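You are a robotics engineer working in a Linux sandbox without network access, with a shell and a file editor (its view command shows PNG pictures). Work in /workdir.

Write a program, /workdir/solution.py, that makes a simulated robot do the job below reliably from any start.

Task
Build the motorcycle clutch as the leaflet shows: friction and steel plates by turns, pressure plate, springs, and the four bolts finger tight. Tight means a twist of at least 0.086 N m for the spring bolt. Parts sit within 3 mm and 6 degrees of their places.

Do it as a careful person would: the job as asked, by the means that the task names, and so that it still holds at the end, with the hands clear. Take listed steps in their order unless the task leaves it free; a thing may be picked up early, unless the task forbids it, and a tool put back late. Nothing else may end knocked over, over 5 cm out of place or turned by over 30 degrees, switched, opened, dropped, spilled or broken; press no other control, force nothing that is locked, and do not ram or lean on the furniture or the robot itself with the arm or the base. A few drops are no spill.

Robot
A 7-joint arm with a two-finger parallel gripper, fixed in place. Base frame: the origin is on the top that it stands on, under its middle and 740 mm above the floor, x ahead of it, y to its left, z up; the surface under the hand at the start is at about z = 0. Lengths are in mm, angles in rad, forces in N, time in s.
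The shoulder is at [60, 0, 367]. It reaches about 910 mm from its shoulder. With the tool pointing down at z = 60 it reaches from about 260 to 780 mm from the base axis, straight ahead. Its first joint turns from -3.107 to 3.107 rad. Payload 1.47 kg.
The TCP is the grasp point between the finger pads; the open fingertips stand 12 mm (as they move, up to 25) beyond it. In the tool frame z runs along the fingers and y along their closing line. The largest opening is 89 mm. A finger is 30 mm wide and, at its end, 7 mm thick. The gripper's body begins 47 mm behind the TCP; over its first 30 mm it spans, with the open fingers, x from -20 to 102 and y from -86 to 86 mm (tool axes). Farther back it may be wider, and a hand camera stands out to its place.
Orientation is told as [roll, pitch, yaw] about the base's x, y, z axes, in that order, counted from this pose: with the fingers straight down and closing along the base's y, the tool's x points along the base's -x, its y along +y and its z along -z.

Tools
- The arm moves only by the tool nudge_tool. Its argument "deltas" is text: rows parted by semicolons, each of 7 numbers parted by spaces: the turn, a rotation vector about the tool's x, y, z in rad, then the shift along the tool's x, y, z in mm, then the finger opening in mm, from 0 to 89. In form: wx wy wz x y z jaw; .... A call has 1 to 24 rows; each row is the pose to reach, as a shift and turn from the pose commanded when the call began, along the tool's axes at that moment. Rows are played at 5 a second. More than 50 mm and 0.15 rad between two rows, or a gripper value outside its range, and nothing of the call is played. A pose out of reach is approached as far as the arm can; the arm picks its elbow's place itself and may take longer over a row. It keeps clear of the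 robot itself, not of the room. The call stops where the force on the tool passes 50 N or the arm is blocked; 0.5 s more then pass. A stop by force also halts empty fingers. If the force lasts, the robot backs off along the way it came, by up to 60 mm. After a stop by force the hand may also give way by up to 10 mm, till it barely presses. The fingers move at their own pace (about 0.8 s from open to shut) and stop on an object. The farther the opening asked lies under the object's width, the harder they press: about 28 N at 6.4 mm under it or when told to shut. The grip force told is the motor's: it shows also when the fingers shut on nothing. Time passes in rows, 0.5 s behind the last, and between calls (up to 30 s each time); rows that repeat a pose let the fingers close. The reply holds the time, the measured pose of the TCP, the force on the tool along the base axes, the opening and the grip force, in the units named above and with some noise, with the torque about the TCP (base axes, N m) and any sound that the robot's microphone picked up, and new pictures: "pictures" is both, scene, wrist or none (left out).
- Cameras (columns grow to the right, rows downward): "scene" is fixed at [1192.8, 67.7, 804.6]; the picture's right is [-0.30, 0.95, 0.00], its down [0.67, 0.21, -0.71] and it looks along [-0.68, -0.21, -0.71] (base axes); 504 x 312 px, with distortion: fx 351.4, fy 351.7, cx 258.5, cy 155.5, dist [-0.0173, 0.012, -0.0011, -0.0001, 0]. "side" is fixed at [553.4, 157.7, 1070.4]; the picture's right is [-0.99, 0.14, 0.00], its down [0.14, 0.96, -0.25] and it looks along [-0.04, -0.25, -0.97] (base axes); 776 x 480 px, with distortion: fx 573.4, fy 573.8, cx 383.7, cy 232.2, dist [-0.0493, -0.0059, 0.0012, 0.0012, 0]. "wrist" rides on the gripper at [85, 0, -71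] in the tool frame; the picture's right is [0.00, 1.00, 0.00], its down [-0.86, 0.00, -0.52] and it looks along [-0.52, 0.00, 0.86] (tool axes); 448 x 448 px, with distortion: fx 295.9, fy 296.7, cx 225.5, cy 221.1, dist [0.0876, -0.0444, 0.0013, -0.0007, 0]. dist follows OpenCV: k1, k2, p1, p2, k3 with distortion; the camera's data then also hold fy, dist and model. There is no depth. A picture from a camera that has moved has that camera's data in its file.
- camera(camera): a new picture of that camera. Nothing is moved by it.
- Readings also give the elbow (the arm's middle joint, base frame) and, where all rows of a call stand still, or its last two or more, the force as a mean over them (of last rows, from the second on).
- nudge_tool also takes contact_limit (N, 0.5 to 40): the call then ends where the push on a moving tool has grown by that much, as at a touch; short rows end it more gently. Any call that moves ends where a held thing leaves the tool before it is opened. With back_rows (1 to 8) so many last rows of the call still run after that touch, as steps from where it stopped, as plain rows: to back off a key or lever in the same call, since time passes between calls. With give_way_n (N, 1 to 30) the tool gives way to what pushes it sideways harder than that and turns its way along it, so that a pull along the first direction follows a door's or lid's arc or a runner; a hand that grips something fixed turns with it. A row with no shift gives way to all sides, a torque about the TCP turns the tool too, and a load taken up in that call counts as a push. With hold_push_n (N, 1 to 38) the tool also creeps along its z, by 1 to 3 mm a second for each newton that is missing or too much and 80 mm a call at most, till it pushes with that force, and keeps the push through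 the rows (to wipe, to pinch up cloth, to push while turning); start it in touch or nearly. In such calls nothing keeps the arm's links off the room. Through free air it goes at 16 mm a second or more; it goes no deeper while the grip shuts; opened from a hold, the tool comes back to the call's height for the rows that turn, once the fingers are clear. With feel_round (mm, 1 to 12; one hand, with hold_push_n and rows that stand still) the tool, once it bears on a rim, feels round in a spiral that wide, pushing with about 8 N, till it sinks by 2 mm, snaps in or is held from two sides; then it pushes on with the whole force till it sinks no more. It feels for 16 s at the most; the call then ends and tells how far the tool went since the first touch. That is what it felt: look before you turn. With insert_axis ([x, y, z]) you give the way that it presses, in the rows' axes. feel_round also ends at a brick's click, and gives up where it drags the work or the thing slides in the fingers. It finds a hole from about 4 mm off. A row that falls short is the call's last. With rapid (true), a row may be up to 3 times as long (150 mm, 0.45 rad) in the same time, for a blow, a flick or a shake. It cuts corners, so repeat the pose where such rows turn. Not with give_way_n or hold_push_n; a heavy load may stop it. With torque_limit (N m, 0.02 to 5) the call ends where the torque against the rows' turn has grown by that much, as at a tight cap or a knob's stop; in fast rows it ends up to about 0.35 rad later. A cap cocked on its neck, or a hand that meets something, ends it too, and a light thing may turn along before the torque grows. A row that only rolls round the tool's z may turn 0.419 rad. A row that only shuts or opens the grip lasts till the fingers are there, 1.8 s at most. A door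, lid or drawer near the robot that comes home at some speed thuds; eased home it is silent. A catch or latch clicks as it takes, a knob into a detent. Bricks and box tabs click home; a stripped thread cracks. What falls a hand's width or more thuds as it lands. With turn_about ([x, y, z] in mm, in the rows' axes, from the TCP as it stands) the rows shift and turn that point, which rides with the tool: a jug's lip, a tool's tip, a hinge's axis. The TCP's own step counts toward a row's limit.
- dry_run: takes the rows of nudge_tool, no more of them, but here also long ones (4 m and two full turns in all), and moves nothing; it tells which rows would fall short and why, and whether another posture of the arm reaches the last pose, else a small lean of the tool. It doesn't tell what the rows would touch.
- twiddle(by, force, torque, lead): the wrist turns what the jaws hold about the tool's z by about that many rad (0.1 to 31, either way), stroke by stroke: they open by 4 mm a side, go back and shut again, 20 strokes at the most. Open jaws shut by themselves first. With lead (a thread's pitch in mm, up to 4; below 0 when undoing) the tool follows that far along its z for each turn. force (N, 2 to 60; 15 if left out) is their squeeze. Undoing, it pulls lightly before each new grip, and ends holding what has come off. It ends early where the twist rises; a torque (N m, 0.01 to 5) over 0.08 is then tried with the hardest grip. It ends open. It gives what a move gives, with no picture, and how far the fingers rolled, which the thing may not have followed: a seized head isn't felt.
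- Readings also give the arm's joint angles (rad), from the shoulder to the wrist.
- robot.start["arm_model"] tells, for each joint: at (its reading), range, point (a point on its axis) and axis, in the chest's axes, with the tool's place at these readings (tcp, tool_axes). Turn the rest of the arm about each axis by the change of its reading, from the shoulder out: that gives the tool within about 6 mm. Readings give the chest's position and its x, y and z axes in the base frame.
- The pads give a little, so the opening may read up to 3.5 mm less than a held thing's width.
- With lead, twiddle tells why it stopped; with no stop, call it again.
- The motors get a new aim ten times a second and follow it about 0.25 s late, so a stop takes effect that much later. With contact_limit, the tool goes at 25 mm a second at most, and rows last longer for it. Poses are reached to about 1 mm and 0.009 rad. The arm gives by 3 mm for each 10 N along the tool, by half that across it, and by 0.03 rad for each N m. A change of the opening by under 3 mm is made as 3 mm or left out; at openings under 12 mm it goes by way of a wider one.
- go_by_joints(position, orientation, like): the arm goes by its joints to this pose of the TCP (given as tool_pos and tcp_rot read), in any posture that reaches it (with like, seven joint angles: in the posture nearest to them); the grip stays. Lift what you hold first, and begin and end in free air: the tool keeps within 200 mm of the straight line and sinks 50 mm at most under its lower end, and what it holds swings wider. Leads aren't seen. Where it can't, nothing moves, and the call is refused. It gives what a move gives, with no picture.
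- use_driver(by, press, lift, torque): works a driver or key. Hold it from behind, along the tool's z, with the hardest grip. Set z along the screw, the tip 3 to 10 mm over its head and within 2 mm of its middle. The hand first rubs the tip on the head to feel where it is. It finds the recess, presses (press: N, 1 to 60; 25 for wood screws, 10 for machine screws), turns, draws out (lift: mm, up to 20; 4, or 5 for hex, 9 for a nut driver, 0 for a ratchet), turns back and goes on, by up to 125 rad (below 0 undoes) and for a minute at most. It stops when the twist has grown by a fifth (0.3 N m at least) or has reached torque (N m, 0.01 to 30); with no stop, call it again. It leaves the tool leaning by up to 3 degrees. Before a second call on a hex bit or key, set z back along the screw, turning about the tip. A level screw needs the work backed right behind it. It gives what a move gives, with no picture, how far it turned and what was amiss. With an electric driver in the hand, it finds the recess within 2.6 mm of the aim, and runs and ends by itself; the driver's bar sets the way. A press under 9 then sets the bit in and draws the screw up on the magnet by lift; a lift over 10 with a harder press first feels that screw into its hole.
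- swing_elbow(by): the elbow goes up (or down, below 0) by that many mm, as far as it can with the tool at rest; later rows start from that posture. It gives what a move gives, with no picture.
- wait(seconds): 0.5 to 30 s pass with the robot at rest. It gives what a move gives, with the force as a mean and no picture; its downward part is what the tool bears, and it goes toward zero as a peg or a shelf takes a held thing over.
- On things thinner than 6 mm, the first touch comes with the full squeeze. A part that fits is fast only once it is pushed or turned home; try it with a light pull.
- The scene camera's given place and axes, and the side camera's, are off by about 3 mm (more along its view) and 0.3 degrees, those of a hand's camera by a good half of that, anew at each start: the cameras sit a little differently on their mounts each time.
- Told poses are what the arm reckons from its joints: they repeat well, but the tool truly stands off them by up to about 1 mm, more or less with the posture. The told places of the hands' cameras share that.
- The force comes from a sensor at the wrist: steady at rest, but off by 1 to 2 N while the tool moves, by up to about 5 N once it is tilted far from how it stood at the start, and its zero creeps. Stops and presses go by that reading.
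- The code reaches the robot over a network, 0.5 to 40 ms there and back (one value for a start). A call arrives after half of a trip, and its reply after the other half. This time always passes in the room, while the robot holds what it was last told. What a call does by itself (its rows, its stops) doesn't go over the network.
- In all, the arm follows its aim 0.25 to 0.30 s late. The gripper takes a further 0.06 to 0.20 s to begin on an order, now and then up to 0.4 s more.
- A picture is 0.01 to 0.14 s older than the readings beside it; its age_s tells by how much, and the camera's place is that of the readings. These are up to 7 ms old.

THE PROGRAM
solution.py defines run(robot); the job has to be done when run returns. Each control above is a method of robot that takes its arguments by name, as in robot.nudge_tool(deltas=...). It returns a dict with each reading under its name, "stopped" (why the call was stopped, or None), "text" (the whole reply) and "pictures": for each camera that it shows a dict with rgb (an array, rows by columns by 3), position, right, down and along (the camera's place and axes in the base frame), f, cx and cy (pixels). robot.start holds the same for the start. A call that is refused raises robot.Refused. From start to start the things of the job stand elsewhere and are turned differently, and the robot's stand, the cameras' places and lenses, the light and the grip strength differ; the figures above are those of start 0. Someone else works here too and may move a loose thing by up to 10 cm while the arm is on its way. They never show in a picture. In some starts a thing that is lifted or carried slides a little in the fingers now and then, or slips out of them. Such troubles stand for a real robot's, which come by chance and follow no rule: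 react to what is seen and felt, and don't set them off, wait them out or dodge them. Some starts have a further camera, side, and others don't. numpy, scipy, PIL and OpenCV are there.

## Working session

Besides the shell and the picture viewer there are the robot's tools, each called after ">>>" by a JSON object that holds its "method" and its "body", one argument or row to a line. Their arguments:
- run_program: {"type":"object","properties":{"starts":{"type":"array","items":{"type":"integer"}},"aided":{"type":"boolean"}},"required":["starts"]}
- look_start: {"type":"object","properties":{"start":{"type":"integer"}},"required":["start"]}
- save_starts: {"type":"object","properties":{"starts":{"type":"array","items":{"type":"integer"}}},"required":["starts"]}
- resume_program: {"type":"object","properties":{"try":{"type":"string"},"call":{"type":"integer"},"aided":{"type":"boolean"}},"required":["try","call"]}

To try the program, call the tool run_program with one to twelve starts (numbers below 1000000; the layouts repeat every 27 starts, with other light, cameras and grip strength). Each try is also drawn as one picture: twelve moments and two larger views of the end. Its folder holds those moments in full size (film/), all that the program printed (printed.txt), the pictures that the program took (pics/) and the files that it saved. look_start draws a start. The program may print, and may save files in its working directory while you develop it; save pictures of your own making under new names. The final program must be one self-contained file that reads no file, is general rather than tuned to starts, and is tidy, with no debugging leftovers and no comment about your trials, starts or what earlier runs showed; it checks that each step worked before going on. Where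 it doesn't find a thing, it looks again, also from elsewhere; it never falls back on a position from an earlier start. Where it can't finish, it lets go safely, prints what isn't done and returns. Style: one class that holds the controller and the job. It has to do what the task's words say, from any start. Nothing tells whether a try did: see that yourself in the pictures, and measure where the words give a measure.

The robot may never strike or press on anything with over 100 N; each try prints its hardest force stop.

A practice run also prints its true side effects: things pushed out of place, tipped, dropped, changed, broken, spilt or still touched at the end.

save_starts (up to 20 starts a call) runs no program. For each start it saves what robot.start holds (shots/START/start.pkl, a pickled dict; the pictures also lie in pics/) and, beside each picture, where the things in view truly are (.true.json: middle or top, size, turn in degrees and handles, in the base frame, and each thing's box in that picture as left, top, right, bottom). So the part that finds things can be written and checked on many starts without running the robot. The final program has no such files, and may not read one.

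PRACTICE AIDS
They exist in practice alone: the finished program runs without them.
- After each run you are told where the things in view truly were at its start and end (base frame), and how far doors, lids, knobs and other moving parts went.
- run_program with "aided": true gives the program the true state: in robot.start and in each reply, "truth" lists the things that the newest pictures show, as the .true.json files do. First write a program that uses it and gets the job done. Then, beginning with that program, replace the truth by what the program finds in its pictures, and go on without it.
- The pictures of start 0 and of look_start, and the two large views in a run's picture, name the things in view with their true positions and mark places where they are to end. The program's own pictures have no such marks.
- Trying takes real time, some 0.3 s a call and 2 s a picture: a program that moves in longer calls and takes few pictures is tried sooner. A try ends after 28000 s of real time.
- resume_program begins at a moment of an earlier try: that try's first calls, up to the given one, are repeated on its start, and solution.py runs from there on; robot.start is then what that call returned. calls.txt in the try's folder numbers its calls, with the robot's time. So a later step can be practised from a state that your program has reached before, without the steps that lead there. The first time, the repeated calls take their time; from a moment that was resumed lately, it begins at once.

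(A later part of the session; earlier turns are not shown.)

```bash
cd /workdir; sed -n 380,721p src/e_job.py
```

```text
        of_kind, things = held.kind, self.fixed + self.fitted
        steps = [step for step in self.todo if step.kind is of_kind] if of_kind in SMALL else self.todo[:1]
        turns = of_kind.order if of_kind in PLATES else 24
        rises = np.arange(*HEIGHTS[of_kind.name].release, 1.5) - steps[0].seat[2, 3]
        flips = (0, pi) if of_kind is SPRING else (pi * (of_kind in RINGS and held.pose[2, 2] > 0),)
        options = []
        for (rank, step), k, flip in product(enumerate(steps), range(turns), flips):
            seat = step.seat @ spin(Z * 2 * pi * k / turns) @ spin(X * flip)
            pose = self.basket.pose @ seat @ inv(held.pose)
            if pose[2, 2] < -0.25:
                options.append(Record(cost=1.5 * self.awkwardness(pose) + rank, step=step, seat=seat, pose=pose))

        def surcharge(option, _):
            if option.cost > budget:
                return np.inf
            for rise in rises:
                pose = frame(Z * rise) @ option.pose
                room = min(self.clearance(pose, opening, things) for opening in (width, width + 7))
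                if room > 0.8:
                    break
            else:
                return np.inf
            angles, option.rise = self.posture(pose), rise
            over = frame(Z * (125 - option.seat[2, 3])) @ option.pose
            if angles is None or self.clearance(over, width, things) < 0.5 or self.way_up(over, width, things) is None:
                return np.inf
            return arm_strain(angles) + (rise - rises[0]) / 3 + max(0, 2.5 - room)

        return cheapest(options, surcharge)

    def plan_grasp(self, part, for_seat):
        """The best way to take a part, either so that it can be seated or only to move it."""
        things, options = without(self.things(), part), grasps(part)
        for option in options:
            option.cost += self.awkwardness(option.pose)
            option.cost += sum(8 for pose in self.failed if norm(offset(pose, option.pose) / [30, 30, 30, .5, .5, .5]) < 1)

        def surcharge(option, budget):
            if self.posture(option.pose) is None:
                return np.inf
            backs = np.arange(0, option.depth - option.least + 0.1, 0.5)
            tips = np.vstack([outline(opening) for opening in (option.opening, option.width)])
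            tips = tips[tips[:, 2] > 12] - backs[:, None, None] * Z
            free = gaps(carry(option.pose, tips), [self.bench]).min(1)
            if free[-1] < 0:
                return np.inf
            back = backs[np.argmax(free >= 0)]
            pose = option.pose = option.pose @ frame(-Z * back)
            option.touch, option.depth = free[0] < 1, option.depth - back
            room = min(self.clearance(pose @ frame(-Z * out), option.opening, things) for out in (0, 12, 30, 60))
            cost = back + 1.5 * max(0, 4 - room)
            if room < 0.5 or cost > budget:
                return np.inf
            held, angles, before = thing(part.kind, inv(pose) @ part.pose), self.posture(pose), pose @ frame(-Z * 60)
            if (angles is None or self.posture(before) is None or self.way_up(before, option.opening, things) is None
                    or self.way_up(frame(Z * 16) @ pose, option.width, things, held) is None):
                return np.inf
            cost += arm_strain(angles)
            if not for_seat:
                return cost
            release = self.plan_release(held, option.width, 2 * (budget - cost))
            return cost + release.total / 2 if release else np.inf

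        return cheapest(options, surcharge)

    # ------------------------------------------------------------ handling

    def pick(self, part, plan):
        """Closes in on a part by sight, grips it and lifts it."""
        self.failed.append(plan.pose)
        hold, others = inv(plan.pose) @ part.pose, self.screens()
        self.rise()
        self.set_opening(plan.opening)
        self.travel(plan.pose @ frame(-Z * 60))
        for back in (25, 8):
            view = self.look()
            seen = track(part, view, [3, 3, 3, 0, 0, 0], others)
            if seen.quality < 0.15 and sightings(part, [view], others):
                raise Setback(f'the {part.kind.name} has moved')
            part.pose = seen.pose
            goal = frame((part.pose - plan.pose @ hold)[:3, 3]) @ plan.pose
            self.move(goal @ frame(-Z * back), 15, contact_limit=6)
        self.settle(goal @ frame(-Z * 8))
        self.glide(goal @ frame(Z * 2 * plan.touch), 1.5, contact_limit=2)
        held, self.grip = thing(part.kind, inv(self.hand) @ part.pose), self.hand
        held.pose[1, 3] = hold[1, 3]
        self.set_opening(0)
        if abs(self.width - plan.width) > 3:
            raise Setback(f'the fingers missed the {part.kind.name}')
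        self.held, self.loose, self.balks = held, without(self.loose, part), 0
        self.move(frame(Z * 16) @ self.hand, 8)

    def measure_held(self, view):
        """Finds the part in the fingers, where it may have slid."""
        part = thing(self.held.kind, view.hand @ self.held.pose)
        seen = track(part, view, [4, 4, 4] + [0.1 * (part.kind in PLATES)] * 3)
        self.held = thing(seen.kind, inv(view.hand) @ seen.pose)
        self.held.quality = seen.quality
        return seen

    def sight_basket(self, view, *others):
        """The basket's pose as it seems from the arm's present posture; a level view tells no depth."""
        pose = refine(self.basket, [view], [1.5, 1.5, 1, 0.001, 0.001, 0.005], self.fitted + list(others)).pose
        return at_range_of(self.basket.pose, pose, view.pose[:3, 2]) if view.pose[2, 2] > -0.5 else pose

    def aim(self, seat):
        """Sights the held part and the basket in one picture; gives the hand's pose with the part seated."""
        view = self.look()
        part = self.measure_held(view)
        return self.sight_basket(view, part) @ seat @ inv(self.held.pose)

    def release(self):
        self.held = None
        self.set_opening(self.width + 7)
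        self.move(self.hand @ frame(-Z * 12), 6)
        self.move(frame(Z * 20) @ self.hand, 10)

    def place(self):
        """Brings the held part over its seat, lowers it as far as the fingers can go and lets it go."""
        of_kind = self.held.kind
        self.measure_held(self.look())
        plan = self.balks < 2 and self.plan_release(self.held, self.width)
        if not plan:
            self.set_down()
            raise Setback(f'the {of_kind.name} has to be taken anew')
        self.pending = Record(step=plan.step, tight=False)
        above = POST_TOP + HEIGHTS[of_kind.name].entry - plan.seat[2, 3]
        self.travel(frame(Z * (above + 22)) @ plan.pose)
        self.move(frame(Z * (above + 5)) @ self.aim(plan.seat), 10, contact_limit=5)
        goal = self.aim(plan.seat)
        if of_kind in RINGS:
            self.move(frame(Z * (plan.rise + 5)) @ goal, 5, contact_limit=4)
            if not self.glide(frame(Z * plan.rise) @ goal, 2, contact_limit=3):
                self.settle(frame(Z * plan.rise) @ goal, contact_limit=3)
        else:
            self.feel_in(goal, above, plan.rise - 2 * (of_kind is BOLT))
        self.release()

    def feel_in(self, goal, above, rise):
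        """Lowers the held part onto the posts; where it meets a rim, tries again a little to the side."""
        clear = above + 2
        for hop in HOPS:
            pose = frame(hop) @ goal
            self.settle(frame(Z * clear) @ pose)
            stopped = self.glide(frame(Z * rise) @ pose, 1.5, contact_limit=2.5)
            height = (self.hand - goal)[2, 3]
            if not stopped or height < above - HEIGHTS[self.held.kind.name].caught:
                return
            clear = max(above + 2, height + 3)
            self.move(frame(Z * (clear - height + 0.5)) @ self.hand)
        raise Setback(f'the {self.held.kind.name} does not go in')

    def set_down(self):
        """Lays the held part on a free place of the boards: a plate flat, a bolt never on its head."""
        of_kind, things, self.pending = self.held.kind, self.things(), None
        rows, level = ((140, -20), 16) if of_kind in RINGS else ((60,), BOARD)
        axis, options = (self.grip @ self.held.pose)[:3, 2], []
        grip = spin(np.cross(axis * np.sign(axis[2]), Z) * (of_kind in PLATES)) @ self.grip
        for along, out, k, pitch in product((-340, -260, -185, 185, 260, 340), rows, range(12), both_ways(0.7, 1.3)):
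            pose = spin(Z * k * pi / 6) @ grip @ spin(Y * pitch)
            part = pose @ self.held.pose
            lowest = carry(pose, outline(self.width, self.held))[:, 2].min()
            pose = frame([*(carry(self.bench.pose, [along, out, 0]) - part[:3, 3])[:2], level + 5 - lowest]) @ pose
            cost = self.awkwardness(pose) + abs(norm(pose[:2, 3]) - 500) / 40 + 30 * abs(pitch)
            if pose[2, 2] < -0.5:
                options.append(Record(pose=pose, cost=cost + 100 * (of_kind is BOLT and part[2, 2] < -0.6)))

        def surcharge(option, _):
            angles = self.posture(option.pose)
            crowd = [norm(place_of(part) - (option.pose @ self.held.pose)[:3, 3]) for part in self.loose]
            if (angles is None or self.clearance(option.pose, self.width, things, self.held) < 1
                    or self.way_up(option.pose, self.width, things, self.held) is None):
                return np.inf
            return arm_strain(angles) + sum(max(0, 130 - span) for span in crowd) / 4

        option = cheapest(options, surcharge)
        if option is None:
            raise Setback(f'there is no place for the {of_kind.name}')
        self.travel(option.pose)
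        self.glide(frame(-Z * 16) @ self.hand, 1.5, contact_limit=2)
        self.loose.append(thing(of_kind, self.hand @ self.held.pose))
        self.release()

    def coax(self, ring):
        """Turns a ring that hangs on the hub or the basket's rim with a fingertip, so that it drops in."""
        askew = (heading((inv(self.basket.pose) @ ring.pose)[:3, 0]) + pi / 8) % (pi / 4) - pi / 8
        mend = frame([*place_of(self.basket)[:2], 0], -Z * askew) @ frame(-place_of(ring) * [1, 1, 0])
        options = []
        for k, side in product(range(8), (1, -1)):
            way = ring.pose[:3, :3] @ carry(spin(Z * k * pi / 4), X)
            point, closing = place_of(ring) + way * (44 if ring.kind is STEEL else 50), way * [side, side, 0]
            pose = grasp_pose(point, closing / norm(closing), Z, 0 * Z, 0, -8, 0)
            options.append(Record(pose=pose, cost=self.awkwardness(pose) - point[2]))

        def surcharge(option, _):
            room = min(self.clearance(pose, 0, self.fixed) for pose in (option.pose, mend @ option.pose))
            return np.inf if room < 1 or self.posture(option.pose) is None else 0

        option = cheapest(options, surcharge)
        if option is None:
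            raise Setback(f'there is no way to reach the {ring.kind.name}')
        self.rise()
        self.set_opening(0)
        self.travel(option.pose)
        self.loose, self.pending = without(self.loose, ring), Record(step=self.todo[0], tight=False)
        if self.glide(frame(-Z * 14) @ option.pose, 1, contact_limit=3):
            self.nudge([np.zeros(6)] * 3, hold_push_n=6)
            self.glide(mend @ self.hand, 2, hold_push_n=6)
        self.move(frame(Z * 40) @ self.hand, 10)

    def run_down(self, bolt):
        """Turns a bolt that stands in a post down to its seat; gives the hand's pose on its head."""
        way = carry(spin(Z * heading(place_of(bolt) - self.arm.points[0])), -Y)
        pose = grasp_pose(place_of(bolt) + 11 * Z, way, Z, 0 * Z, 0, 7.5, 14)
        self.rise()
        self.set_opening(24)
        self.travel(frame(Z * 25) @ pose)
        pose = self.sight_basket(self.look(), bolt) @ inv(self.basket.pose) @ pose
        lowest = self.basket.pose[2, 3] + POST_TOP + 3.5 + fingertip(14)
        for _ in range(6):
            self.glide(pose @ spin(Z * offset(pose, self.hand)[5]), 3, contact_limit=3)
            reply = self.call('twiddle', by=13, force=15, torque=0.12, lead=1.0)
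            self.opening = self.width
            pose[2, 3] = max(lowest, pose[2, 3] - reply['fingers rolled'] / (2 * pi))
            if self.width < 5:
                raise Setback('the fingers lost the bolt')
            if reply['stopped']:
                return pose
        raise Setback('the bolt does not take its thread')

    def tighten(self, bolt):
        """Runs a bolt down, then turns it on in small steps till the wrist feels a firm twist."""
        pose = self.run_down(bolt)
        self.set_opening(24)
        self.roll(-2 - self.angles[6])
        self.settle(pose @ spin(Z * offset(pose, self.hand)[5]), contact_limit=3)
        rest = self.nudge([np.zeros(6)] * 2)['torque'][2]
        self.set_opening(0)
        twists, twist = [0], 0
        while len(twists) < 25 and twist < 1.65 * TIGHT:
            twists.append(self.roll(0.18)['torque'][2] - rest)
            twist = max(twist, np.mean(twists[-2:]))
        self.release()
        if twist < 1.25 * TIGHT:
            raise Setback('the bolt does not get tight')

    # ------------------------------------------------------------ the job

    def sight_fitted(self, step):
        """Where a part that was let go over its seat has come to rest; None if it is not there."""
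        seat, others, views = self.basket.pose @ step.seat, self.screens(), []
        play = 0.6 if step.kind in SMALL else 1.5
        slack = np.array([play, play, 4, 0.06, 0.06, pi / step.kind.order * (step.kind is not SPRING)])
        for _ in range(3):
            view = self.look_at(seat[:3, 3], 170 if step.kind in SMALL else 210, 0.5, views)
            view.pose = self.basket.pose @ inv(self.sight_basket(view)) @ view.pose
            views.append(view)
            guesses = [search(thing(step.kind, frame(Z * rise) @ seat), views, slack, others, 200)
                       for rise in range(0, 29, 7)]
            part = refine(best_of(guesses), views, slack / 2, others)
            sure = len(views) > 1 or self.is_seated(part, step, THREAD * (step.kind is BOLT))
            if sure and part.quality > 0.25 and is_borne_out(part, views, others):
                return part
        return None

    def is_seated(self, part, step, play=0):
        x, y, z = (part.pose - self.basket.pose @ step.seat)[:3, 3]
        return np.hypot(x, y) < 2.5 and -3 < z < HEIGHTS[part.kind.name].doubt + play and tilt(part.pose) < (0.2 if part.kind in SMALL else 0.06)

    def prepare(self):
        self.fixed, self.basket, self.mount = [self.stand], None, np.zeros(6)
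        self.calibrate_camera(self.locate_basket())
        self.ready = True
        self.survey()

    def fetch(self):
        """Takes up the next part."""
        part = self.find(self.todo[0].kind)
        plan = self.plan_grasp(part, True) or self.plan_grasp(part, False)
        if plan:
            self.pick(part, plan)
        elif part.kind in RINGS and self.over_basket(place_of(part), -45):
            self.coax(part)
        else:
            self.loose = without(self.loose, part)
            raise Setback(f'there is no way to take the {part.kind.name}')

    def finish(self):
        """Makes sure that the part last let go is in its seat, and tightens it if it is a bolt."""
        step = self.pending.step
        part, seat = self.sight_fitted(step), self.basket.pose @ step.seat
        if step.kind is BOLT and not self.pending.tight and part and self.is_seated(part, step, THREAD):
            self.tighten(thing(BOLT, frame(Z * (part.pose - seat)[2, 3]) @ seat))
            self.pending.tight = True
            return
        self.pending = None
        if not (part and self.is_seated(part, step)):
            self.loose, self.trail = self.loose + [part] * bool(part), seat[:3, 3]
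            raise Setback(f'the {step.kind.name} is not in its seat')
        self.fitted.append(thing(step.kind, seat))
        self.todo, self.failed, self.phantoms, self.setbacks = without(self.todo, step), [], [], 0

    def advance(self):
        if not self.held and self.opening == 0:
            self.set_opening(self.width + 7)
        if not self.ready:
            self.prepare()
        elif self.held:
            self.place()
        elif self.pending:
            self.finish()
        else:
            self.fetch()

    def withdraw(self):
        """Lets go of what the hand holds and takes it clear."""
        if self.held:
            self.set_down()
        elif self.opening == 0:
            self.release()
        self.rise()

    def build(self):
        troubles = (Setback, self.robot.Refused)
        while self.todo and self.setbacks < 8:
            try:
                self.advance()
            except troubles as trouble:
                print(f'Setback: {trouble}.')
                self.setbacks, self.balks = self.setbacks + 1, self.balks + 1
        try:
            self.withdraw()
        except troubles as trouble:
            print(f'The hand is not clear: {trouble}.')
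        if self.todo:
            print('Not fitted:', ', '.join(step.kind.name for step in self.todo))
        else:
            print('The clutch is built.')


def run(robot):
    ClutchBuilder(robot).build()
```

```bash
cd /workdir; cat src/b_vision.py src/c_detect.py
```

```text
# ---------------------------------------------------------------- pictures

FAINT = 4.0
MOUNT_SLACK = np.array([1.1, 1.1, 2, 0.0018, 0.0018, 0.0018])


def project(view, points):
    local = (np.asarray(points, float) - view.pose[:3, 3]) @ view.pose[:3, :3]
    depth = np.maximum(local[..., 2], 1)
    x, y = np.clip(local[..., 0] / depth, -1.2, 1.2), np.clip(local[..., 1] / depth, -1.2, 1.2)
    k1, k2, p1, p2, k3 = view.lens
    r2 = x * x + y * y
    gain = 1 + r2 * (k1 + r2 * (k2 + r2 * k3))
    return np.stack([x * gain + 2 * p1 * x * y + p2 * (r2 + 2 * x * x),
                     y * gain + 2 * p2 * x * y + p1 * (r2 + 2 * y * y)], -1) * view.focal + view.centre


def sample(image, pixels):
    flat = np.float32(pixels).reshape(-1, pixels.shape[-2], 2)
    values = cv2.remap(image, flat, None, cv2.INTER_LINEAR)
    return values.reshape(pixels.shape[:-1] + image.shape[2:])


def blur(image, width):
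    return cv2.GaussianBlur(image, (0, 0), width)


def disc(radius):
    return cv2.getStructuringElement(cv2.MORPH_ELLIPSE, (2 * radius + 1,) * 2)


def unit_slopes(image):
    """Each channel's slopes, scaled so that together they are near 1 on any clear edge."""
    slopes = np.array([cv2.Sobel(image, -1, *order, scale=1 / 8).reshape(*image.shape[:2], -1)
                       for order in ((1, 0), (0, 1))])
    return slopes / np.sqrt((slopes ** 2).sum((0, 3), keepdims=True) + FAINT ** 2)


def edge_field(image):
    """Each pixel's edge direction as a doubled angle."""
    dx, dy = unit_slopes(image)
    return blur(np.dstack([(dx * dx - dy * dy).sum(2), 2 * (dx * dy).sum(2)]), 1.0)


def make_view(picture, hand, opening, mount, white):
    """A picture with its camera, and with a mask of what the fingers leave in sight."""
    left, _, right = np.linalg.svd(np.c_[picture['right'], picture['down'], picture['along']])
    told = frame(picture['position'])
    told[:3, :3] = left @ right
    rgb = blur(np.float32(picture['rgb'] / white), 0.7)
    blueness = np.sqrt(rgb[..., 2]) - np.sqrt(rgb[..., 1])
    blueness = blur(cv2.morphologyEx(np.clip(blueness, -0.7, 2.6), cv2.MORPH_CLOSE, disc(4)), 0.7)
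    blue = np.clip((rgb[..., 2] / (rgb[..., 1] + 5) - 1.35) * 4, 0, 1)
    dark = np.clip((130 - rgb.mean(2)) / 50, 0, 1) * np.exp(-np.log(rgb + 8).var(2) / 0.004)
    wood = np.float32((rgb[..., 0] > rgb[..., 1]) & (rgb[..., 1] > 1.28 * rgb[..., 2]))
    warm = np.float32(rgb[..., 0] > 1.22 * rgb[..., 2])
    view = Record(told=told, pose=moved(told, mount), hand=hand, rgb=rgb,
                  focal=np.array([picture['f'], picture.get('fy', picture['f'])]),
                  centre=np.array([picture['cx'], picture['cy']]),
                  lens=picture.get('dist', np.zeros(5)),
                  tints={'spring': blue, 'bolt': dark, 'wood': wood, 'friction plate': warm,
                         'steel plate': 1 - warm, 'pressure plate': 1 - warm},
                  layers={'colour': np.sqrt(rgb) @ np.float32([[8, 36, 0], [8, -36, 16], [8, 0, -16]]),
                          'blue': 25 * blueness})
    view.fields = {name: edge_field(image) for name, image in view.layers.items()}
    free = np.ones(rgb.shape[:2], np.uint8)
    for limits in finger_boxes(opening):
        corners = project(view, carry(hand, list(product(*np.reshape(limits, (3, 2))))))
        cv2.fillConvexPoly(free, cv2.convexHull(np.int32(corners.round())), 0)
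    view.free = np.float32(cv2.erode(free, disc(3), borderValue=0))
    return view


def hidden(view, points, others):
    """Which points lie behind other things."""
    rays = points[:, None] + towards(view, points)[:, None] * np.arange(3, 140, 3.0)[:, None]
    return gaps(rays, others).min(1) < 0


def in_sight(view, points, others=()):
    return (sample(view.free, project(view, points)) > 0.99) & ~hidden(view, points, others)


def towards(view, points):
    way = view.pose[:3, 3] - points
    return way / norm(way, axis=-1, keepdims=True)


def visible_edges(part, view, others):
    edges = part.kind.edges
    points = carry(part.pose, edges[:, :3])
    steps = np.array([-9, -6, -4, -2.5, -1.2, 1.2, 2.5, 4, 6, 9, 12, 16])
    inside = distance(points[:, None] + towards(view, points)[:, None] * steps[:, None], part) < -0.12
    covered = (inside & ((steps > 0) | (edges[:, 6:] > 0))).any(1)
    return edges[~covered & in_sight(view, points, others)]


def edge_pixels(view, pose, edges):
    """Where edge points fall in a picture, and the normals there, for one pose or a stack."""
    turn, shift = np.swapaxes(pose[..., :3, :3], -1, -2), pose[..., None, :3, 3]
    pixels = project(view, edges[:, :3] @ turn + shift)
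    along = project(view, (edges[:, :3] + 0.2 * edges[:, 3:6]) @ turn + shift) - pixels
    return pixels, along[..., ::-1] * [1, -1] / (norm(along, axis=-1, keepdims=True) + 1e-9)


def agreement(field, pixels, normals):
    x, y = normals[..., 0], normals[..., 1]
    values = sample(field, pixels)
    return values[..., 0] * (x * x - y * y) + values[..., 1] * 2 * x * y


def nearest_edges(image, pixels, normals, reach):
    """Looks along each normal for an edge; gives its place and a weight."""
    steps = np.arange(-reach - 1, reach + 1.01, 0.5)
    across = pixels[:, None] + normals[:, None] * steps[:, None]
    along = (normals[:, ::-1] * [1, -1])[:, None]
    profile = sum(sample(image, across + k * along) for k in (-1, 0, 1)) / 3
    profile = profile.reshape(len(pixels), len(steps), -1)
    slope, steps = norm(profile[:, 2:] - profile[:, :-2], axis=2), steps[2:-2]
    before, at, after = slope[:, :-2], slope[:, 1:-1], slope[:, 2:]
    peaks = (at >= before) * (at > after) * at
    best = np.arange(len(pixels)), np.argmax(peaks * np.exp(-(steps / reach) ** 2), axis=1)
    between = 0.25 * (before - after)[best] / np.minimum((before - 2 * at + after)[best], -1e-6)
    shift = steps[best[1]] + np.clip(between, -0.5, 0.5)
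    return pixels + normals * shift[:, None], np.clip((peaks[best] - 2) / 8, 0, 1)


def sightings(part, views, others):
    """The views that show a part, each with the edges in sight; a plate seen edge on does not count."""
    found = [(view, visible_edges(part, view, others)) for view in views
             if part.kind not in PLATES or abs(towards(view, place_of(part)) @ part.pose[:3, 2]) > 0.33]
    return [(view, edges) for view, edges in found if len(edges) >= 10]


def quality(part, seen, poses):
    """How well the pictures bear out each pose: 0 for clutter, near 1 for a clear match."""
    total = sum(agreement(view.fields[part.kind.layer], *edge_pixels(view, poses, edges)).sum(-1)
                for view, edges in seen)
    return total / (sum(len(edges) for _, edges in seen) + 30)


def solve(misfit, values, scale, rounds):
    """Robust least squares, with a unit spring that draws each value to zero."""
    unit = np.eye(len(values))
    for _ in range(rounds):
        errors = misfit(values)
        slopes = np.array([misfit(values + 1e-3 * axis) - errors for axis in unit]) * 1e3
        weighted = slopes / (1 + (errors / scale) ** 2)
        values = values - np.linalg.solve(weighted @ slopes.T + unit, weighted @ errors + values)
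    return values


def match_edges(part, seen, reach):
    matches = []
    for view, edges in seen:
        pixels, normals = edge_pixels(view, part.pose, edges)
        targets, weights = nearest_edges(view.layers[part.kind.layer], pixels, normals, reach)
        matches.append((view, edges[:, :3], targets, normals * weights[:, None]))
    return matches


def edge_errors(pose, matches):
    return np.concatenate([((project(view, carry(pose, points)) - targets) * normals).sum(1)
                           for view, points, targets, normals in matches])


def refine(part, views, slack, others=()):
    """Fits a pose to the edges near it; slack is the doubt in each of its shifts and turns."""
    start, step = part.pose, np.zeros(6)
    seen = sightings(part, views, others)
    part = thing(part.kind, start)
    for reach in (3, 2, 1.5, 1.5) if seen else ():
        matches = match_edges(part, seen, reach)
        step = solve(lambda v: edge_errors(moved(start, v * slack), matches), step, 0.6, 3)
        part.pose = moved(start, step * slack)
    part.quality = quality(part, seen, part.pose)
    return part


def search(part, views, slack, others=(), count=400):
    """The pose within about slack of the given one that the pictures bear out best."""
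    seen, chance = sightings(part, views, others), np.random.default_rng(0)
    if not seen:
        return thing(part.kind, part.pose)
    steps = np.zeros((1, 6))
    for spread in (1, 0.4, 0.2, 0.1):
        noise = chance.uniform(-spread, spread, (count, 6)) * slack
        steps = np.vstack([steps, steps[np.arange(count) % len(steps)] + noise])
        poses = np.tile(np.eye(4), (len(steps), 1, 1))
        poses[:, :3, :3], poses[:, :3, 3] = Rotation.from_rotvec(steps[:, 3:]).as_matrix(), steps[:, :3]
        scores = quality(part, seen, part.pose @ poses)
        best = np.argsort(-scores)[:12]
        steps = steps[best]
    found = thing(part.kind, moved(part.pose, steps[0]))
    found.quality = scores[best[0]]
    return found


def track(part, view, slack, others=()):
    """Follows a part that is most likely where it was, but may have moved by up to slack."""
    close = np.array([0.7, 0.7, 0.7, 0.012, 0.012, 0.02])
    still, shifted = (refine(guess, [view], close, others)
                      for guess in (part, search(part, [view], slack, others)))
    found = shifted if shifted.quality > still.quality + 0.06 else still
    if part.kind in SMALL:
        found.pose = at_range_of(part.pose, found.pose, towards(view, place_of(part)))
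    return found


def at_range_of(known, seen, sight):
    """A pose as seen, moved to a known one's range: one view tells little about that."""
    return frame(sight * (sight @ (known - seen)[:3, 3])) @ seen


def is_borne_out(part, views, others):
    """Whether every view that shows a part's place has the part's edges and its colour there."""
    face = arc(50, 0, 48) if part.kind in PLATES else 0.8 * part.kind.edges
    points, verdicts = carry(part.pose, face[:, :3]), []
    for view, edges in sightings(part, views, others):
        seen = in_sight(view, points, others)
        if seen.mean() > 0.15:
            share = sample(view.tints[part.kind.name], project(view, points))[seen].mean()
            verdicts.append(share > 0.35 and quality(part, [(view, edges)], part.pose) > 0.14)
    return any(verdicts) and all(verdicts)


# ---------------------------------------------------------------- finding things

ATTITUDES = [leaning(lean, 2 * pi * k / count) for lean, count in
             ((0, 1), (0.2, 6), (0.4, 12), (0.57, 16), (0.72, 20), (0.87, 22), (1.02, 24)) for k in range(count)]
LYING = np.array([2, 2, 2, 0.03, 0.03, 0.03])


def from_above(view, z, pitch, spread=1.0):
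    """A grid of points on the plane at height z, and the pixel that shows each."""
    eye, gaze = view.pose[:3, 3], view.pose[:3, 2]
    depth = min((z - eye[2]) / min(gaze[2], -0.3), 700)
    count = fft.next_fast_len(int(2 * depth * spread / pitch))
    steps = pitch * (np.arange(count) - count / 2)
    x, y = np.meshgrid(*((eye + gaze * depth)[:2, None] + steps))
    grid = np.dstack([x, y, 0 * x + z])
    return grid, project(view, grid)


def peaks(view, score, grid, least, radius, others):
    """The cells with the best few tops of a score that no other thing hides."""
    cells = np.argwhere((score > least) & (score >= cv2.dilate(score, np.ones((2 * radius + 1,) * 2))))
    cells = cells[np.argsort(-score[tuple(cells.T)])]
    return [tuple(cell) for cell in cells[~hidden(view, grid[tuple(cells.T)], others)][:8]]


def round_spots(view, z, shapes, others=(), askew=False):
    """Poses of what looks round at about that height; a shape is a circle's radius or a band's two."""
    attitudes, pitch, spread, least = (ATTITUDES, 2, 0.5, 0.33) if askew else (ATTITUDES[:1], 1.5, 1, 0.45)
    attitudes = [pose for pose in attitudes if pose[:3, 2] @ view.pose[:3, 2] < -0.35]
    grid, pixels = from_above(view, z, pitch, spread)
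    dx, dy = unit_slopes(blur(sample(view.layers['colour'], pixels), 1)) * sample(view.free, pixels)[..., None]
    spectrum = fft.fft2(dx + 1j * dy, axes=(0, 1))
    steps, sight = fft.fftfreq(len(grid)) * len(grid) * pitch, grid.mean((0, 1)) - view.pose[:3, 3]
    rays = sight + np.dstack(np.meshgrid(steps, steps, 0))
    scores = np.zeros((len(attitudes), *grid.shape[:2]), np.float32)
    for score, attitude in zip(scores, attitudes):
        axis = attitude[:3, 2]
        span = norm(rays * (sight @ axis / np.minimum(rays @ axis, -1))[..., None] - sight, axis=2)
        outward = np.exp(1j * np.arctan2(*np.gradient(span)))
        for radii in shapes:
            weight = sum((-1) ** k * np.exp(-((span - radius) / 2) ** 2) for k, radius in enumerate(radii))
            kernel = fft.fft2(np.complex64(weight * outward / abs(weight).sum())).conj()
            score += norm(fft.ifft2(spectrum * kernel[..., None], axes=(0, 1)).real, axis=2)
    poses = []
    for cell in peaks(view, scores.max(0), grid, least, 5 if askew else 14, others):
        aside = np.cross(towards(view, grid[cell]), sight / norm(sight))
        poses.append(frame(grid[cell], aside * askew) @ attitudes[scores[:, cell[0], cell[1]].argmax()])
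    return poses


def best_of(parts):
    return max(parts, key=lambda part: part.quality, default=None)


def find_basket(view):
    """The likeliest basket in a picture, taken to stand on the bench."""
    found = []
    for pose in round_spots(view, 72, [[10], [64]]):
        start = search(thing(BASKET, frame(-72 * Z) @ pose), [view], [3, 3, 0, 0, 0, pi / 8])
        found += [refine(thing(BASKET, start.pose @ spin(Z * k * pi / 4)), [view], [2, 2, 0, 0, 0, 0.05])
                  for k in range(4)]
    return best_of(found)


def find_front(view, basket):
    """The basket's pose, turned so that y points to the bench's front: the boards lie that way."""
    grid = np.array(list(product(range(-400, 401, 10), range(-200, 201, 10), [BOARD])), float)
    expected = (abs(grid[:, 0]) > 115) * (grid[:, 1] > -90) - 2.0 * (grid[:, 1] < -120)
    wood = (view.tints['wood'] - 0.3) * view.free
    return max((basket.pose @ spin(Z * k * pi / 2) for k in range(4)),
               key=lambda pose: sample(wood, project(view, carry(pose, grid))) @ expected)


def calibrate(basket, views):
    """Fits the basket and the wrist camera's true mount to views from all round."""
    slack = np.array([6, 6, 0.1, 0, 0, 0.02])
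    fits = [refine(search(basket, [view], slack), [view], slack) for view in views]

    def adopt(values):
        for view in views:
            view.pose = moved(view.told, values[6:] * MOUNT_SLACK)
        return moved(basket.pose, values[:6] * slack)

    values = np.zeros(12)
    for reach in (2, 2, 2, 1.5, 1.5):
        matches = [match for fit, view in zip(fits, views)
                   for match in match_edges(fit, sightings(fit, [view], ()), reach)]
        values = solve(lambda v: edge_errors(adopt(v), matches), values, reach / 3, 5)
        fits = [thing(BASKET, adopt(values))] * len(views)
    return refine(fits[0], views, slack), values[6:] * MOUNT_SLACK


def find_plates(views, kinds, z, others):
    """Plates that lie flat at about that height, each as the kind that fits it best."""
    found = []
    for pose in (pose for view in views for pose in round_spots(view, z, [[44], [56]], others)):
        if all(norm(pose[:3, 3] - place_of(part)) > 25 for part in found):
            guesses = [search(thing(of_kind, pose), views, [3, 3, 3, 0.04, 0.04, pi / of_kind.order], others)
                       for of_kind in kinds]
            found.append(best_of(refine(guess, views, LYING, others) for guess in guesses))
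    return found


def find_askew(views, of_kind, z, others):
    """Plates of a kind that may lean on something, with their middles at about that height."""
    slack, found = np.array([5, 5, 5, 0.15, 0.15, pi / of_kind.order]), []
    for view in views:
        for pose in round_spots(view, z, [[44, 56]], askew=True)[:5]:
            sight = towards(view, pose[:3, 3])
            part = best_of(search(thing(of_kind, frame(sight * step) @ pose), views, slack, others, 200)
                           for step in range(-24, 25, 8))
            part = search(part, views, slack * [0.6, 0.6, 0.6, 0.5, 0.5, 1], others)
            found.append(refine(part, views, LYING, others))
    return found


def tinted_spots(view, of_kind, z, others):
    """Middles of small blots in a spring's or a bolt's colour."""
    grid, pixels = from_above(view, z, 1.0)
    tint = sample(view.tints[of_kind.name] * view.free, pixels)
    return [grid[cell] for cell in peaks(view, blur(tint, 5) - blur(tint, 12), grid, 0.17, 8, others)]


def fit_small(of_kind, spot, views, others):
    """The spring or bolt near a spot: standing, leaning or lying."""
    if of_kind is SPRING:
        attitudes = [(0, 0), *product([0.6], np.arange(4) / 2), *product([pi / 2], np.arange(6) / 6)]
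    else:
        attitudes = [(0, 0), (pi, 0), *product([0.5], np.arange(6) / 3), *product([1.94], np.arange(12) / 6)]
    slack = np.array([6, 6, 6, 0.3, 0.3, pi / 6 * (of_kind is BOLT)])
    guesses = [search(thing(of_kind, frame(spot - 2 * Z) @ leaning(lean, pi * way)), views, slack, others, 250)
               for lean, way in attitudes]
    guesses.sort(key=lambda guess: -guess.quality)
    return best_of(refine(search(guess, views, slack / 2, others), views, slack / 2, others)
                   for guess in guesses[:4])


def find_small(views, kinds, spot, reach, others):
    """Springs or bolts within reach of a spot and at about its height."""
    found = []
    for of_kind, view in product(kinds, views):
        for blot in tinted_spots(view, of_kind, spot[2], others):
            clear = [part for part in found if part.quality > 0.35]
            if norm(blot - spot) < reach and gaps(blot[None], clear)[0] > 3:
                found.append(fit_small(of_kind, blot, views, others))
    return found
```

```bash
cd /workdir; cat dev/mk dev/tail.py dev/hook_stress.py dev/hook_resume.py dev/lg dev/sl dev/ctx dev/ed.py; cat dev/t23.py; nproc; ls runs
```

```text
#!/bin/sh
cd /workdir; cat src/*.py dev/tail.py > solution.py; python3 -m py_compile solution.py


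# ---- development logging
import pickle as _pk, time as _t, traceback as _tb, os as _os, sys as _sys
np.set_printoptions(precision=1, suppress=True, linewidth=200)
_C = open('c.txt', 'w', buffering=1); _L = open('log.txt', 'w', buffering=1); _S = Record(n=0, calls=0, t0=_t.time(), t=0, truth=None, depth=0)
def log(*a): print('%4d %5.0f' % (_S.calls, _S.t), '  ' * _S.depth, *a, file=_L)
def _f(x):
    if isinstance(x, np.ndarray) and x.shape == (4, 4):
        return '<%.1f %.1f %.1f|y%.0f t%.1f>' % (*x[:3, 3], np.degrees(heading(x[:3, 1])) - 90, np.degrees(tilt(x)))
    if isinstance(x, Record):
        if hasattr(x, 'kind') and hasattr(x, 'seat'): return 'step'
        if hasattr(x, 'kind'): return '%s%sq%.2f' % (x.kind.name[:3], _f(x.pose), x.quality)
        if hasattr(x, 'told'): return 'v%d' % x.n
        if hasattr(x, 'name'): return x.name
        return '{' + ' '.join('%s=%s' % (k, _f(v)) for k, v in vars(x).items()) + '}'
    if isinstance(x, (list, tuple)): return '[' + ' '.join(map(_f, x)) + ']'
    if isinstance(x, float): return '%.2f' % x
    return str(x)
class _Robot:
    def __init__(s, r): s.r = r; s.start = r.start; s.Refused = r.Refused
    def __getattr__(s, name):
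        def call(**kw):
            _S.calls += 1
            try: d = getattr(s.r, name)(**kw)
            except Exception as e: log('REFUSED', name, e); raise
            _S.t = d.get('t', _S.t); _S.truth = d.get('truth', _S.truth); _S.last = d
            _print(_S.calls, _sys._getframe(3).f_code.co_name, _sys._getframe(4).f_code.co_name, name, (kw.get('deltas') or '').split(';')[-1], {k: v for k, v in kw.items() if k not in ('deltas', 'like', 'orientation')}, '->', d.get('tool_pos'), d.get('tcp_rot'), 'F', d.get('contact_force'), 'w', d.get('gripper_width'), d.get('stopped'), file=_C)
            if d.get('stopped') or name == 'twiddle' or 'sound' in d.get('text', '') or 'heard' in d.get('text', ''):
                log('*', name, (d.get('stopped') or '')[:60], d.get('tool_pos'), 'F', d.get('contact_force'), 'w', d.get('gripper_width'), {k: v for k, v in d.items() if k not in _KEYS and not k.startswith('stop')} or '')
            if name == 'go_by_joints' and abs(np.array(d['joint angles']) - kw['like']).max() > .3: log('POSTURE', np.round(kw['like'], 2).tolist(), d['joint angles'])
            return d
        return call
_KEYS = ['t', 'tool_pos', 'tcp_rot', 'contact_force', 'torque', 'gripper_width', 'grip_force', 'joint angles', 'elbow', 'chest position', 'chest axes', 'stopped', 'text', 'pictures', 'truth', 'mean force', "joints allow a turn about the tool's z of"]
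def _wrap(name, after=None):
    f = getattr(ClutchBuilder, name)
    def g(self, *a, **k):
        t = _t.process_time(); _S.depth += 1
        try: r = f(self, *a, **k)
        except Exception as e:
            _S.depth -= 1; log(name, 'RAISED', repr(e)); raise
        _S.depth -= 1
        if name == 'plan_release' and _sys._getframe(1).f_code.co_name == 'surcharge': return r
        log(name, '' if r is None else 'step' if name == 'place' else _f(r), _f(after(self)) if after else '', '(%.0fs)' % (_t.process_time() - t) if _t.process_time() - t > 3 else '')
        return r
    setattr(ClutchBuilder, name, g)
_look = ClutchBuilder.look
def _look2(self):
    v = _look(self); _S.n += 1; v.n = _S.n
    _pk.dump(dict(pic=_S.last['pictures']['wrist'], hand=self.hand, jaw=self.width, mount=self.mount, white=self.white, truth=_S.last.get('truth'), by=_sys._getframe(1).f_code.co_name,
                  call=_S.calls, things=[(t.kind.name, t.pose.copy()) for t in self.things()], held=self.held and (self.held.kind.name, self.held.pose.copy())), open('v%03d.pkl' % _S.n, 'wb'))
    return v
ClutchBuilder.look = _look2
def _err(self):
    if not _S.truth or not self.held: return ''
    p = (self.hand @ self.held.pose)[:3, 3]; T = _S.truth['things'] if isinstance(_S.truth, dict) else _S.truth
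    t = min(T, key=lambda t: norm(t['centre'] - p)); return 'true-est %s tilt %s' % (t['centre'] - p, t['tilt'])
for _n, _a in dict(locate_basket=lambda s: [s.basket, s.bench], calibrate_camera=lambda s: [s.basket, s.mount * [1, 1, 1, 1e3, 1e3, 1e3]], survey=lambda s: s.loose,
                   inspect=None, search_for=lambda s: [t for t in s.loose if t.kind is s.todo[0].kind], coax=lambda s: s.hand, plan_grasp=None, plan_release=None, pick=lambda s: [s.width, s.held, s.angles], measure_held=lambda s: [s.held, s.width, 'v%d' % _S.n, _err(s)],
                   place=lambda s: [s.hand, getattr(s, 'short', 0), s.angles], tighten=lambda s: _S.tw, sight_fitted=lambda s: 'v%d' % _S.n, feel_in=lambda s: s.hand, set_down=lambda s: s.hand,  recover=None, let_go=None).items():
    if hasattr(ClutchBuilder, _n): _wrap(_n, _a)
_fit = ClutchBuilder.advance
def _fit2(self):
    if self.ready and not self.held and not self.pending: log('=====', self.todo[0].kind.name, len(self.fitted))
    _pk.dump({k: v for k, v in vars(self).items() if k not in ('robot',)}, open('state%d.pkl' % _S.calls, 'wb'))
    return _fit(self)
ClutchBuilder.advance = _fit2
_roll = ClutchBuilder.roll
def _roll2(self, a):
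    r = _roll(self, a); _S.tw = getattr(_S, 'tw', []) + [r['torque'][2]] if abs(a - .18) < .01 else []; return r
ClutchBuilder.roll = _roll2
_print = print
def print(*a, **k):
    if 'file' not in k: log('PRINT', *a); a = [str(x)[:60] for x in a]
    _print(*a, **k)
def run(robot):
    b = ClutchBuilder(_Robot(robot))
    try:
        if _os.path.exists('/workdir/dev/hook.py'): globals()['b'] = b; exec(open('/workdir/dev/hook.py').read(), globals())
        else: b.build()
    except Exception:
        _tb.print_exc(file=_L); _print('CRASH', _tb.format_exc()[-150:])
    _print('fitted', len(b.fitted), 'real', round(_t.time() - _S.t0))
def restore(b, f):
    st = _pk.load(open(f, 'rb'))
    K = {k.name: k for k in (BASKET, FRICTION, STEEL, PRESSURE, SPRING, BOLT, STAND, RACKS, GROUND, LEAFLET)}
    for k in st:
        if k not in ('hand', 'angles', 'width'): setattr(b, k, st[k])
    for t in b.fixed + b.fitted + b.loose + b.todo + b.phantoms + [b.bench] + ([b.held] if b.held else []): t.kind = K[t.kind.name]
# practice drops: after a pick, carry the part to a chosen place and let it fall; then the program has to recover
import glob
cfg=open('/workdir/dev/resume.txt').read().split()
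restore(b,glob.glob('/workdir/runs/%s*/state%s.pkl'%tuple(cfg[:2]))[0])
b.loose=[p for p in b.loose if p.quality<2]
drops=[eval(x) for x in cfg[3:]]; last=len(b.todo)-int(cfg[2])
_place=ClutchBuilder.place
def _drop(self):
    if not drops: return _place(self)
    self.measure_held(self.look()); plan=self.plan_release(self.held,self.width)
    if not plan: return _place(self)
    u,v,z,yaw,*lean=drops.pop(0); self.pending=Record(step=plan.step,tight=False)
    c=(self.basket.pose@plan.seat)[:3,3]; goal=frame(np.r_[carry(self.bench.pose,[u,v,0])[:2],z])@spin(Z*np.radians(yaw))@frame(-c)@plan.pose
    if lean: p=(goal@self.held.pose)[:3,3]; goal=frame(p)@spin(goal[:3,1]*np.radians(lean[0]))@frame(-p)@goal
    self.travel(goal); log('DROP',u,v,z,yaw); self.setbacks=0; globals()['_dropped']=1
    self.opening=self.width+8; held=self.held; self.held=None; self.nudge([np.zeros(6)]*5); self.held=held; self.opening=0
    self.nudge([np.zeros(6)]*5)
    raise Setback('still held?')
ClutchBuilder.place=_drop
_adv=ClutchBuilder.advance
def _adv2(self):
    if len(self.todo)<=last and not drops: self.todo=[]; return
    if not self.held and _S.truth:
        k=self.todo[0].kind.name; globals().get('_dropped') and log('TRUTH',[(t['centre'],t['tilt']) for t in _S.truth if k in t['name']]); globals()['_dropped']=0
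    return _adv(self)
ClutchBuilder.advance=_adv2
b.build()
import glob
cfg=open('/workdir/dev/resume.txt').read().split()
restore(b,glob.glob('/workdir/runs/%s*/state%s.pkl'%tuple(cfg[:2]))[0])
b.build()
#!/bin/sh
# print log of run N (prefix), cut
cat /workdir/runs/$1*/log.txt | grep -v '^  File\|^    [a-z~^]' | cut -c1-${2:-230}
#!/bin/sh
# short log
/workdir/dev/lg $1 ${2:-150} | grep -v "measure_held\|=====\|plan_release\|POSTURE\|  place  \|RAISED" | sed 's/cost=.* width=[0-9]* opening=[0-9]* //; s/stopped in row \([0-9]*\): the force on the tool changed by as much a/touch\1/; s/\.0,/,/g; s/\.0\]/]/g; s/^ *\([0-9]*\) *[0-9]* */\1 /' | uniq -f1
#!/bin/sh
# context round each setback: dev/ctx RUN before after
/workdir/dev/lg $1 ${4:-190} | grep -B${2:-6} -A${3:-4} PRINT
class Ed:
    def __init__(s,p): s.p='/workdir/'+p; s.s=open(s.p).read()
    def rep(s,a,b):
        assert s.s.count(a)==1,(s.s.count(a),a)
        s.s=s.s.replace(a,b)
    def between(s,a,b,new):
        assert s.s.count(a)==1,(s.s.count(a),a)
        i=s.s.index(a); j=s.s.index(b,i+1) if b else len(s.s)
        s.s=s.s[:i]+new+s.s[j:]
    def __enter__(s): return s
    def __exit__(s,t,*a):
        if t is None: open(s.p,'w').write(s.s)
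exec(open('/workdir/dev/lib.py').read())
import sys, collections
b=load_state(glob.glob('runs/%s*/state%s.pkl'%(sys.argv[1],sys.argv[2]))[0])
V=[load_view(glob.glob('runs/%s*/v%03d.pkl'%(sys.argv[1],int(k)))[0]) for k in sys.argv[3:]]
part=max([t for t in V[0].things if t.kind is b.todo[0].kind and not any(norm(t.pose-f.pose)<.01 for f in b.fitted)],key=urgency)
part=refine(search(part,V,[5,5,5,.1,.1,.1],b.screens()),V,LYING,b.screens()); print(F(part))
things=[t for t in b.things() if norm(t.pose[:3,3]-part.pose[:3,3])>10]
C=collections.Counter(); best=[]
for o in grasps(part):
    if b.posture(o.pose) is None: C['posture']+=1; continue
    r=[min(b.clearance(o.pose@frame(-Z*out),o.opening,[t]) for out in (0,12,30,60)) for t in things]
    tips=outline(o.opening); tips=tips[tips[:,2]>12]-Z*(o.depth-o.least); g=gaps(carry(o.pose,tips),[b.bench]).min()
    k=np.argmin(r); C[things[k].kind.name if r[k]<.5 else 'ok']+=1
    best.append((round(min(r[k],g+.5),1),round(g,1),things[k].kind.name,F(o.pose),round(o.cost,1),b.posture(o.pose@frame(-Z*60)) is not None,b.way_up(o.pose@frame(-Z*60),o.opening,things) is not None,b.way_up(frame(Z*16)@o.pose,o.width,things,thing(part.kind,inv(o.pose)@part.pose)) is not None))
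print(C); best.sort(key=lambda x:-x[0])
for x in best[:24:2]: print(*x)
b.loose=[t for t in b.loose if not same_place(t,part)]+[part]
print(b.plan_grasp(part,False))
sheet([draw(v,[part],sc=1.5) for v in V],2)
2
003_start3
004_start3
005_start3
006_start3
007_start3
008_start3
009_start1
009_start10
009_start13
009_start17
009_start20
009_start22
009_start23
009_start26
009_start3
009_start4
009_start5
009_start8
010_start3
011_start3
012_start2
013_start2
014_start2
015_start2
016_start2
017_start2
018_start2
019_start2
019_start7
020_start2
021_start2
022_start2
023_start2
024_start2
025_start2
026_start2
027_start27
027_start28
028_start28
028_start31
028_start35
028_start47
029_start47
030_start47
031_start47
032_start47
033_start47
034_start47
035_start47
036_start47
```

```bash
cd /workdir; cat dev/lib.py; grep -n "blocked\|lean\|north" runs/036_start47/c.txt | head -5 | cut -c1-400; ls runs/036_start47 | grep -v "pkl" ; grep -n -i "lean" runs/036_start47/*.txt | head -5 | cut -c1-300
```

```text
import glob, pickle, json, os, time
src=''.join(open(f).read() for f in sorted(glob.glob('/workdir/src/*.py')))
exec(compile(src,'src','exec'))
np.set_printoptions(precision=2,suppress=True,linewidth=170)
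def pose_of(d):
    T=np.eye(4); T[:3,:3]=d['R']; T[:3,3]=d['p']; return T
def old_view(f,mount=np.zeros(6),white=np.ones(3)):
    d=pickle.load(open(f,'rb')); v=make_view(d['pic'],pose_of(d),d.get('jaw',89),mount,white); v.d=d; return v
def draw(view,parts,size=None,sc=3,others=(),layer=None):
    im=np.clip(view.rgb if layer is None else np.dstack([view.layers[layer]*2.5]*3),0,255).astype(np.uint8)
    im=(im*(0.6+0.4*view.free[...,None])).astype(np.uint8)
    im=cv2.resize(im,None,fx=sc,fy=sc,interpolation=cv2.INTER_CUBIC)
    for p in parts:
        e=visible_edges(p,view,others)
        if len(e):
            for u in edge_pixels(view,p.pose,e)[0]: cv2.circle(im,tuple(np.round((u+.5)*sc-.5).astype(int)),1 if sc>1.5 else 0,(255,0,0),-1)
    if size:
        c=project(view,parts[0].pose[:3,3]+(70*Z if parts[0].kind is BASKET else 0))*sc
        im=cv2.getRectSubPix(im,(int(size*sc),int(size*sc)),tuple(np.clip(c,0,447*sc).tolist()))
    return im
def label(im,t):
    cv2.putText(im,t,(3,14),0,0.45,(255,255,0),1); return im
def sheet(ims,cols,out='v/m.png'):
    H=max(i.shape[0] for i in ims); W=max(i.shape[1] for i in ims)
    ims=[cv2.copyMakeBorder(i,0,H-i.shape[0],0,W-i.shape[1],0) for i in ims]
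    while len(ims)%cols: ims.append(ims[0]*0)
    cv2.imwrite(out,np.vstack([np.hstack(ims[i:i+cols]) for i in range(0,len(ims),cols)])[:,:,::-1])
def truth(s):
    T={}
    for f in glob.glob(f'/workdir/shots/{s%27}/pics/*.true.json'):
        for t in json.load(open(f))['things']: T[(t['name'],tuple(t['centre']))]=t
    return list(T.values())
STARTS=[1,3,4,5,8,10,13,17,20,22,23,26]
def residuals(part,views,groups,others=(),reach=2):
    """mean signed residual (mm, along the in-plane outward normal of the edge) per group"""
    out={}
    for v in views:
        e=visible_edges(part,v,others)
        if len(e)<5: continue
        px,n=edge_pixels(v,part.pose,e); q,w=nearest_edges(v.layers[part.kind.layer],px,n,reach)
        r=((q-px)*n).sum(1)
        for name,(sel,dirn) in groups.items():
            k=sel(e)&(w>.5); d=dirn(e)
            g=((project(v,carry(part.pose,e[:,:3]+d*.1))-px)*n).sum(1)*10
            k&=abs(g)>0.6*abs(g).max()
            out.setdefault(name,[]).extend((r[k]/g[k]).tolist())
    return out
rad=lambda e: e[:,:3]*[1,1,0]/norm(e[:,:2],axis=1,keepdims=True)
rr=lambda e: norm(e[:,:2],axis=1)
def report(R):
    for k,v in R.items():
        if len(v): print('%-10s n=%4d q25 %.2f med %.2f q75 %.2f'%(k,len(v),*np.percentile(v,[25,50,75])))
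KINDS={k.name:k for k in (BASKET,FRICTION,STEEL,PRESSURE,SPRING,BOLT,STAND,RACKS,GROUND,LEAFLET)}
def load_state(f):
    b=ClutchBuilder.__new__(ClutchBuilder); vars(b).update(pickle.load(open(f,'rb')))
    for t in b.fixed+b.fitted+b.loose+getattr(b,'phantoms',[])+getattr(b,'todo',[])+[b.bench]+([b.held] if b.held else []): t.kind=KINDS[t.kind.name]
    return b
def load_view(f):
    d=pickle.load(open(f,'rb')); v=make_view(d['pic'],d['hand'],d['jaw'],d['mount'],d['white']); v.d=d
    v.things=[thing(KINDS[n],p) for n,p in d['things']]; v.held=d['held'] and thing(KINDS[d['held'][0]],d['hand']@d['held'][1]); return v
def F(x):
    if isinstance(x,np.ndarray): return '<%.1f %.1f %.1f|y%.0f t%.1f>' % (*x[:3, 3], np.degrees(heading(x[:3, 1])) - 90, np.degrees(tilt(x)))
    return '%s%sq%.2f' % (x.kind.name[:3], F(x.pose), x.quality)
215:215 swing travel go_by_joints  {'position': [203.16317129248546, 65.15468590841783, 260.617621251128]} -> [210.1, 66.8, 267.3] [-0.002, 0.306, 1.557] F [0.5, -0.2, -0.5] w 88.3 the arm was blocked (upper arm on something outside); the commanded pose is now the measured one
260:260 swing travel go_by_joints  {'position': [203.16317129248546, 65.15468590841783, 260.617621251128]} -> [216.6, 75.3, 267.8] [0.004, 0.307, 1.552] F [0.2, -0.3, -0.4] w 88.3 the arm was blocked (upper arm on something outside); the commanded pose is now the measured one
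305:305 swing travel go_by_joints  {'position': [203.16317129248546, 65.15468590841783, 260.617621251128]} -> [214.4, 71.0, 261.5] [0.019, 0.316, 1.56] F [0.0, -0.6, -0.2] w 88.3 the arm was blocked (upper arm on something outside); the commanded pose is now the measured one
350:350 swing travel go_by_joints  {'position': [203.16317129248546, 65.15468590841783, 260.617621251128]} -> [214.0, 70.6, 260.3] [0.017, 0.32, 1.554] F [0.5, -0.8, -0.8] w 88.3 the arm was blocked (upper arm on something outside); the commanded pose is now the measured one
395:395 swing travel go_by_joints  {'position': [203.16317129248546, 65.15468590841783, 260.617621251128]} -> [217.0, 74.2, 267.3] [0.005, 0.305, 1.553] F [-0.1, -0.7, -0.5] w 88.3 the arm was blocked (upper arm on something outside); the commanded pose is now the measured one
c.txt
calls.txt
film
film.png
log.txt
pics
printed.txt
solution.py
runs/036_start47/log.txt:44: 215  1355    * go_by_joints the arm was blocked (upper arm on something outside); the co [210.1, 66.8, 267.3] F [0.5, -0.2, -0.5] w 88.3 {'the upper arm leant on something, up to 47 N': '', 'hardest press of base, trunk or arm so far': '46 N'}
runs/036_start47/log.txt:48: 260  1719    * go_by_joints the arm was blocked (upper arm on something outside); the co [216.6, 75.3, 267.8] F [0.2, -0.3, -0.4] w 88.3 {'the upper arm leant on something, up to 51 N': '', 'hardest press of base, trunk or arm so far': '50 N'}
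runs/036_start47/log.txt:52: 305  2093    * go_by_joints the arm was blocked (upper arm on something outside); the co [214.4, 71.0, 261.5] F [0.0, -0.6, -0.2] w 88.3 {'the upper arm leant on something, up to 88 N': '', 'hardest press of base, trunk or arm so far': '88 N'}
runs/036_start47/log.txt:56: 350  2456    * go_by_joints the arm was blocked (upper arm on something outside); the co [214.0, 70.6, 260.3] F [0.5, -0.8, -0.8] w 88.3 {'the upper arm leant on something, up to 114 N': '', 'hardest press of base, trunk or arm so far': '114 N'}
runs/036_start47/log.txt:60: 395  2828    * go_by_joints the arm was blocked (upper arm on something outside); the co [217.0, 74.2, 267.3] F [-0.1, -0.7, -0.5] w 88.3 {'the upper arm leant on something, up to 68 N': '', 'hardest press of base, trunk or arm so far': '114 N'}
```

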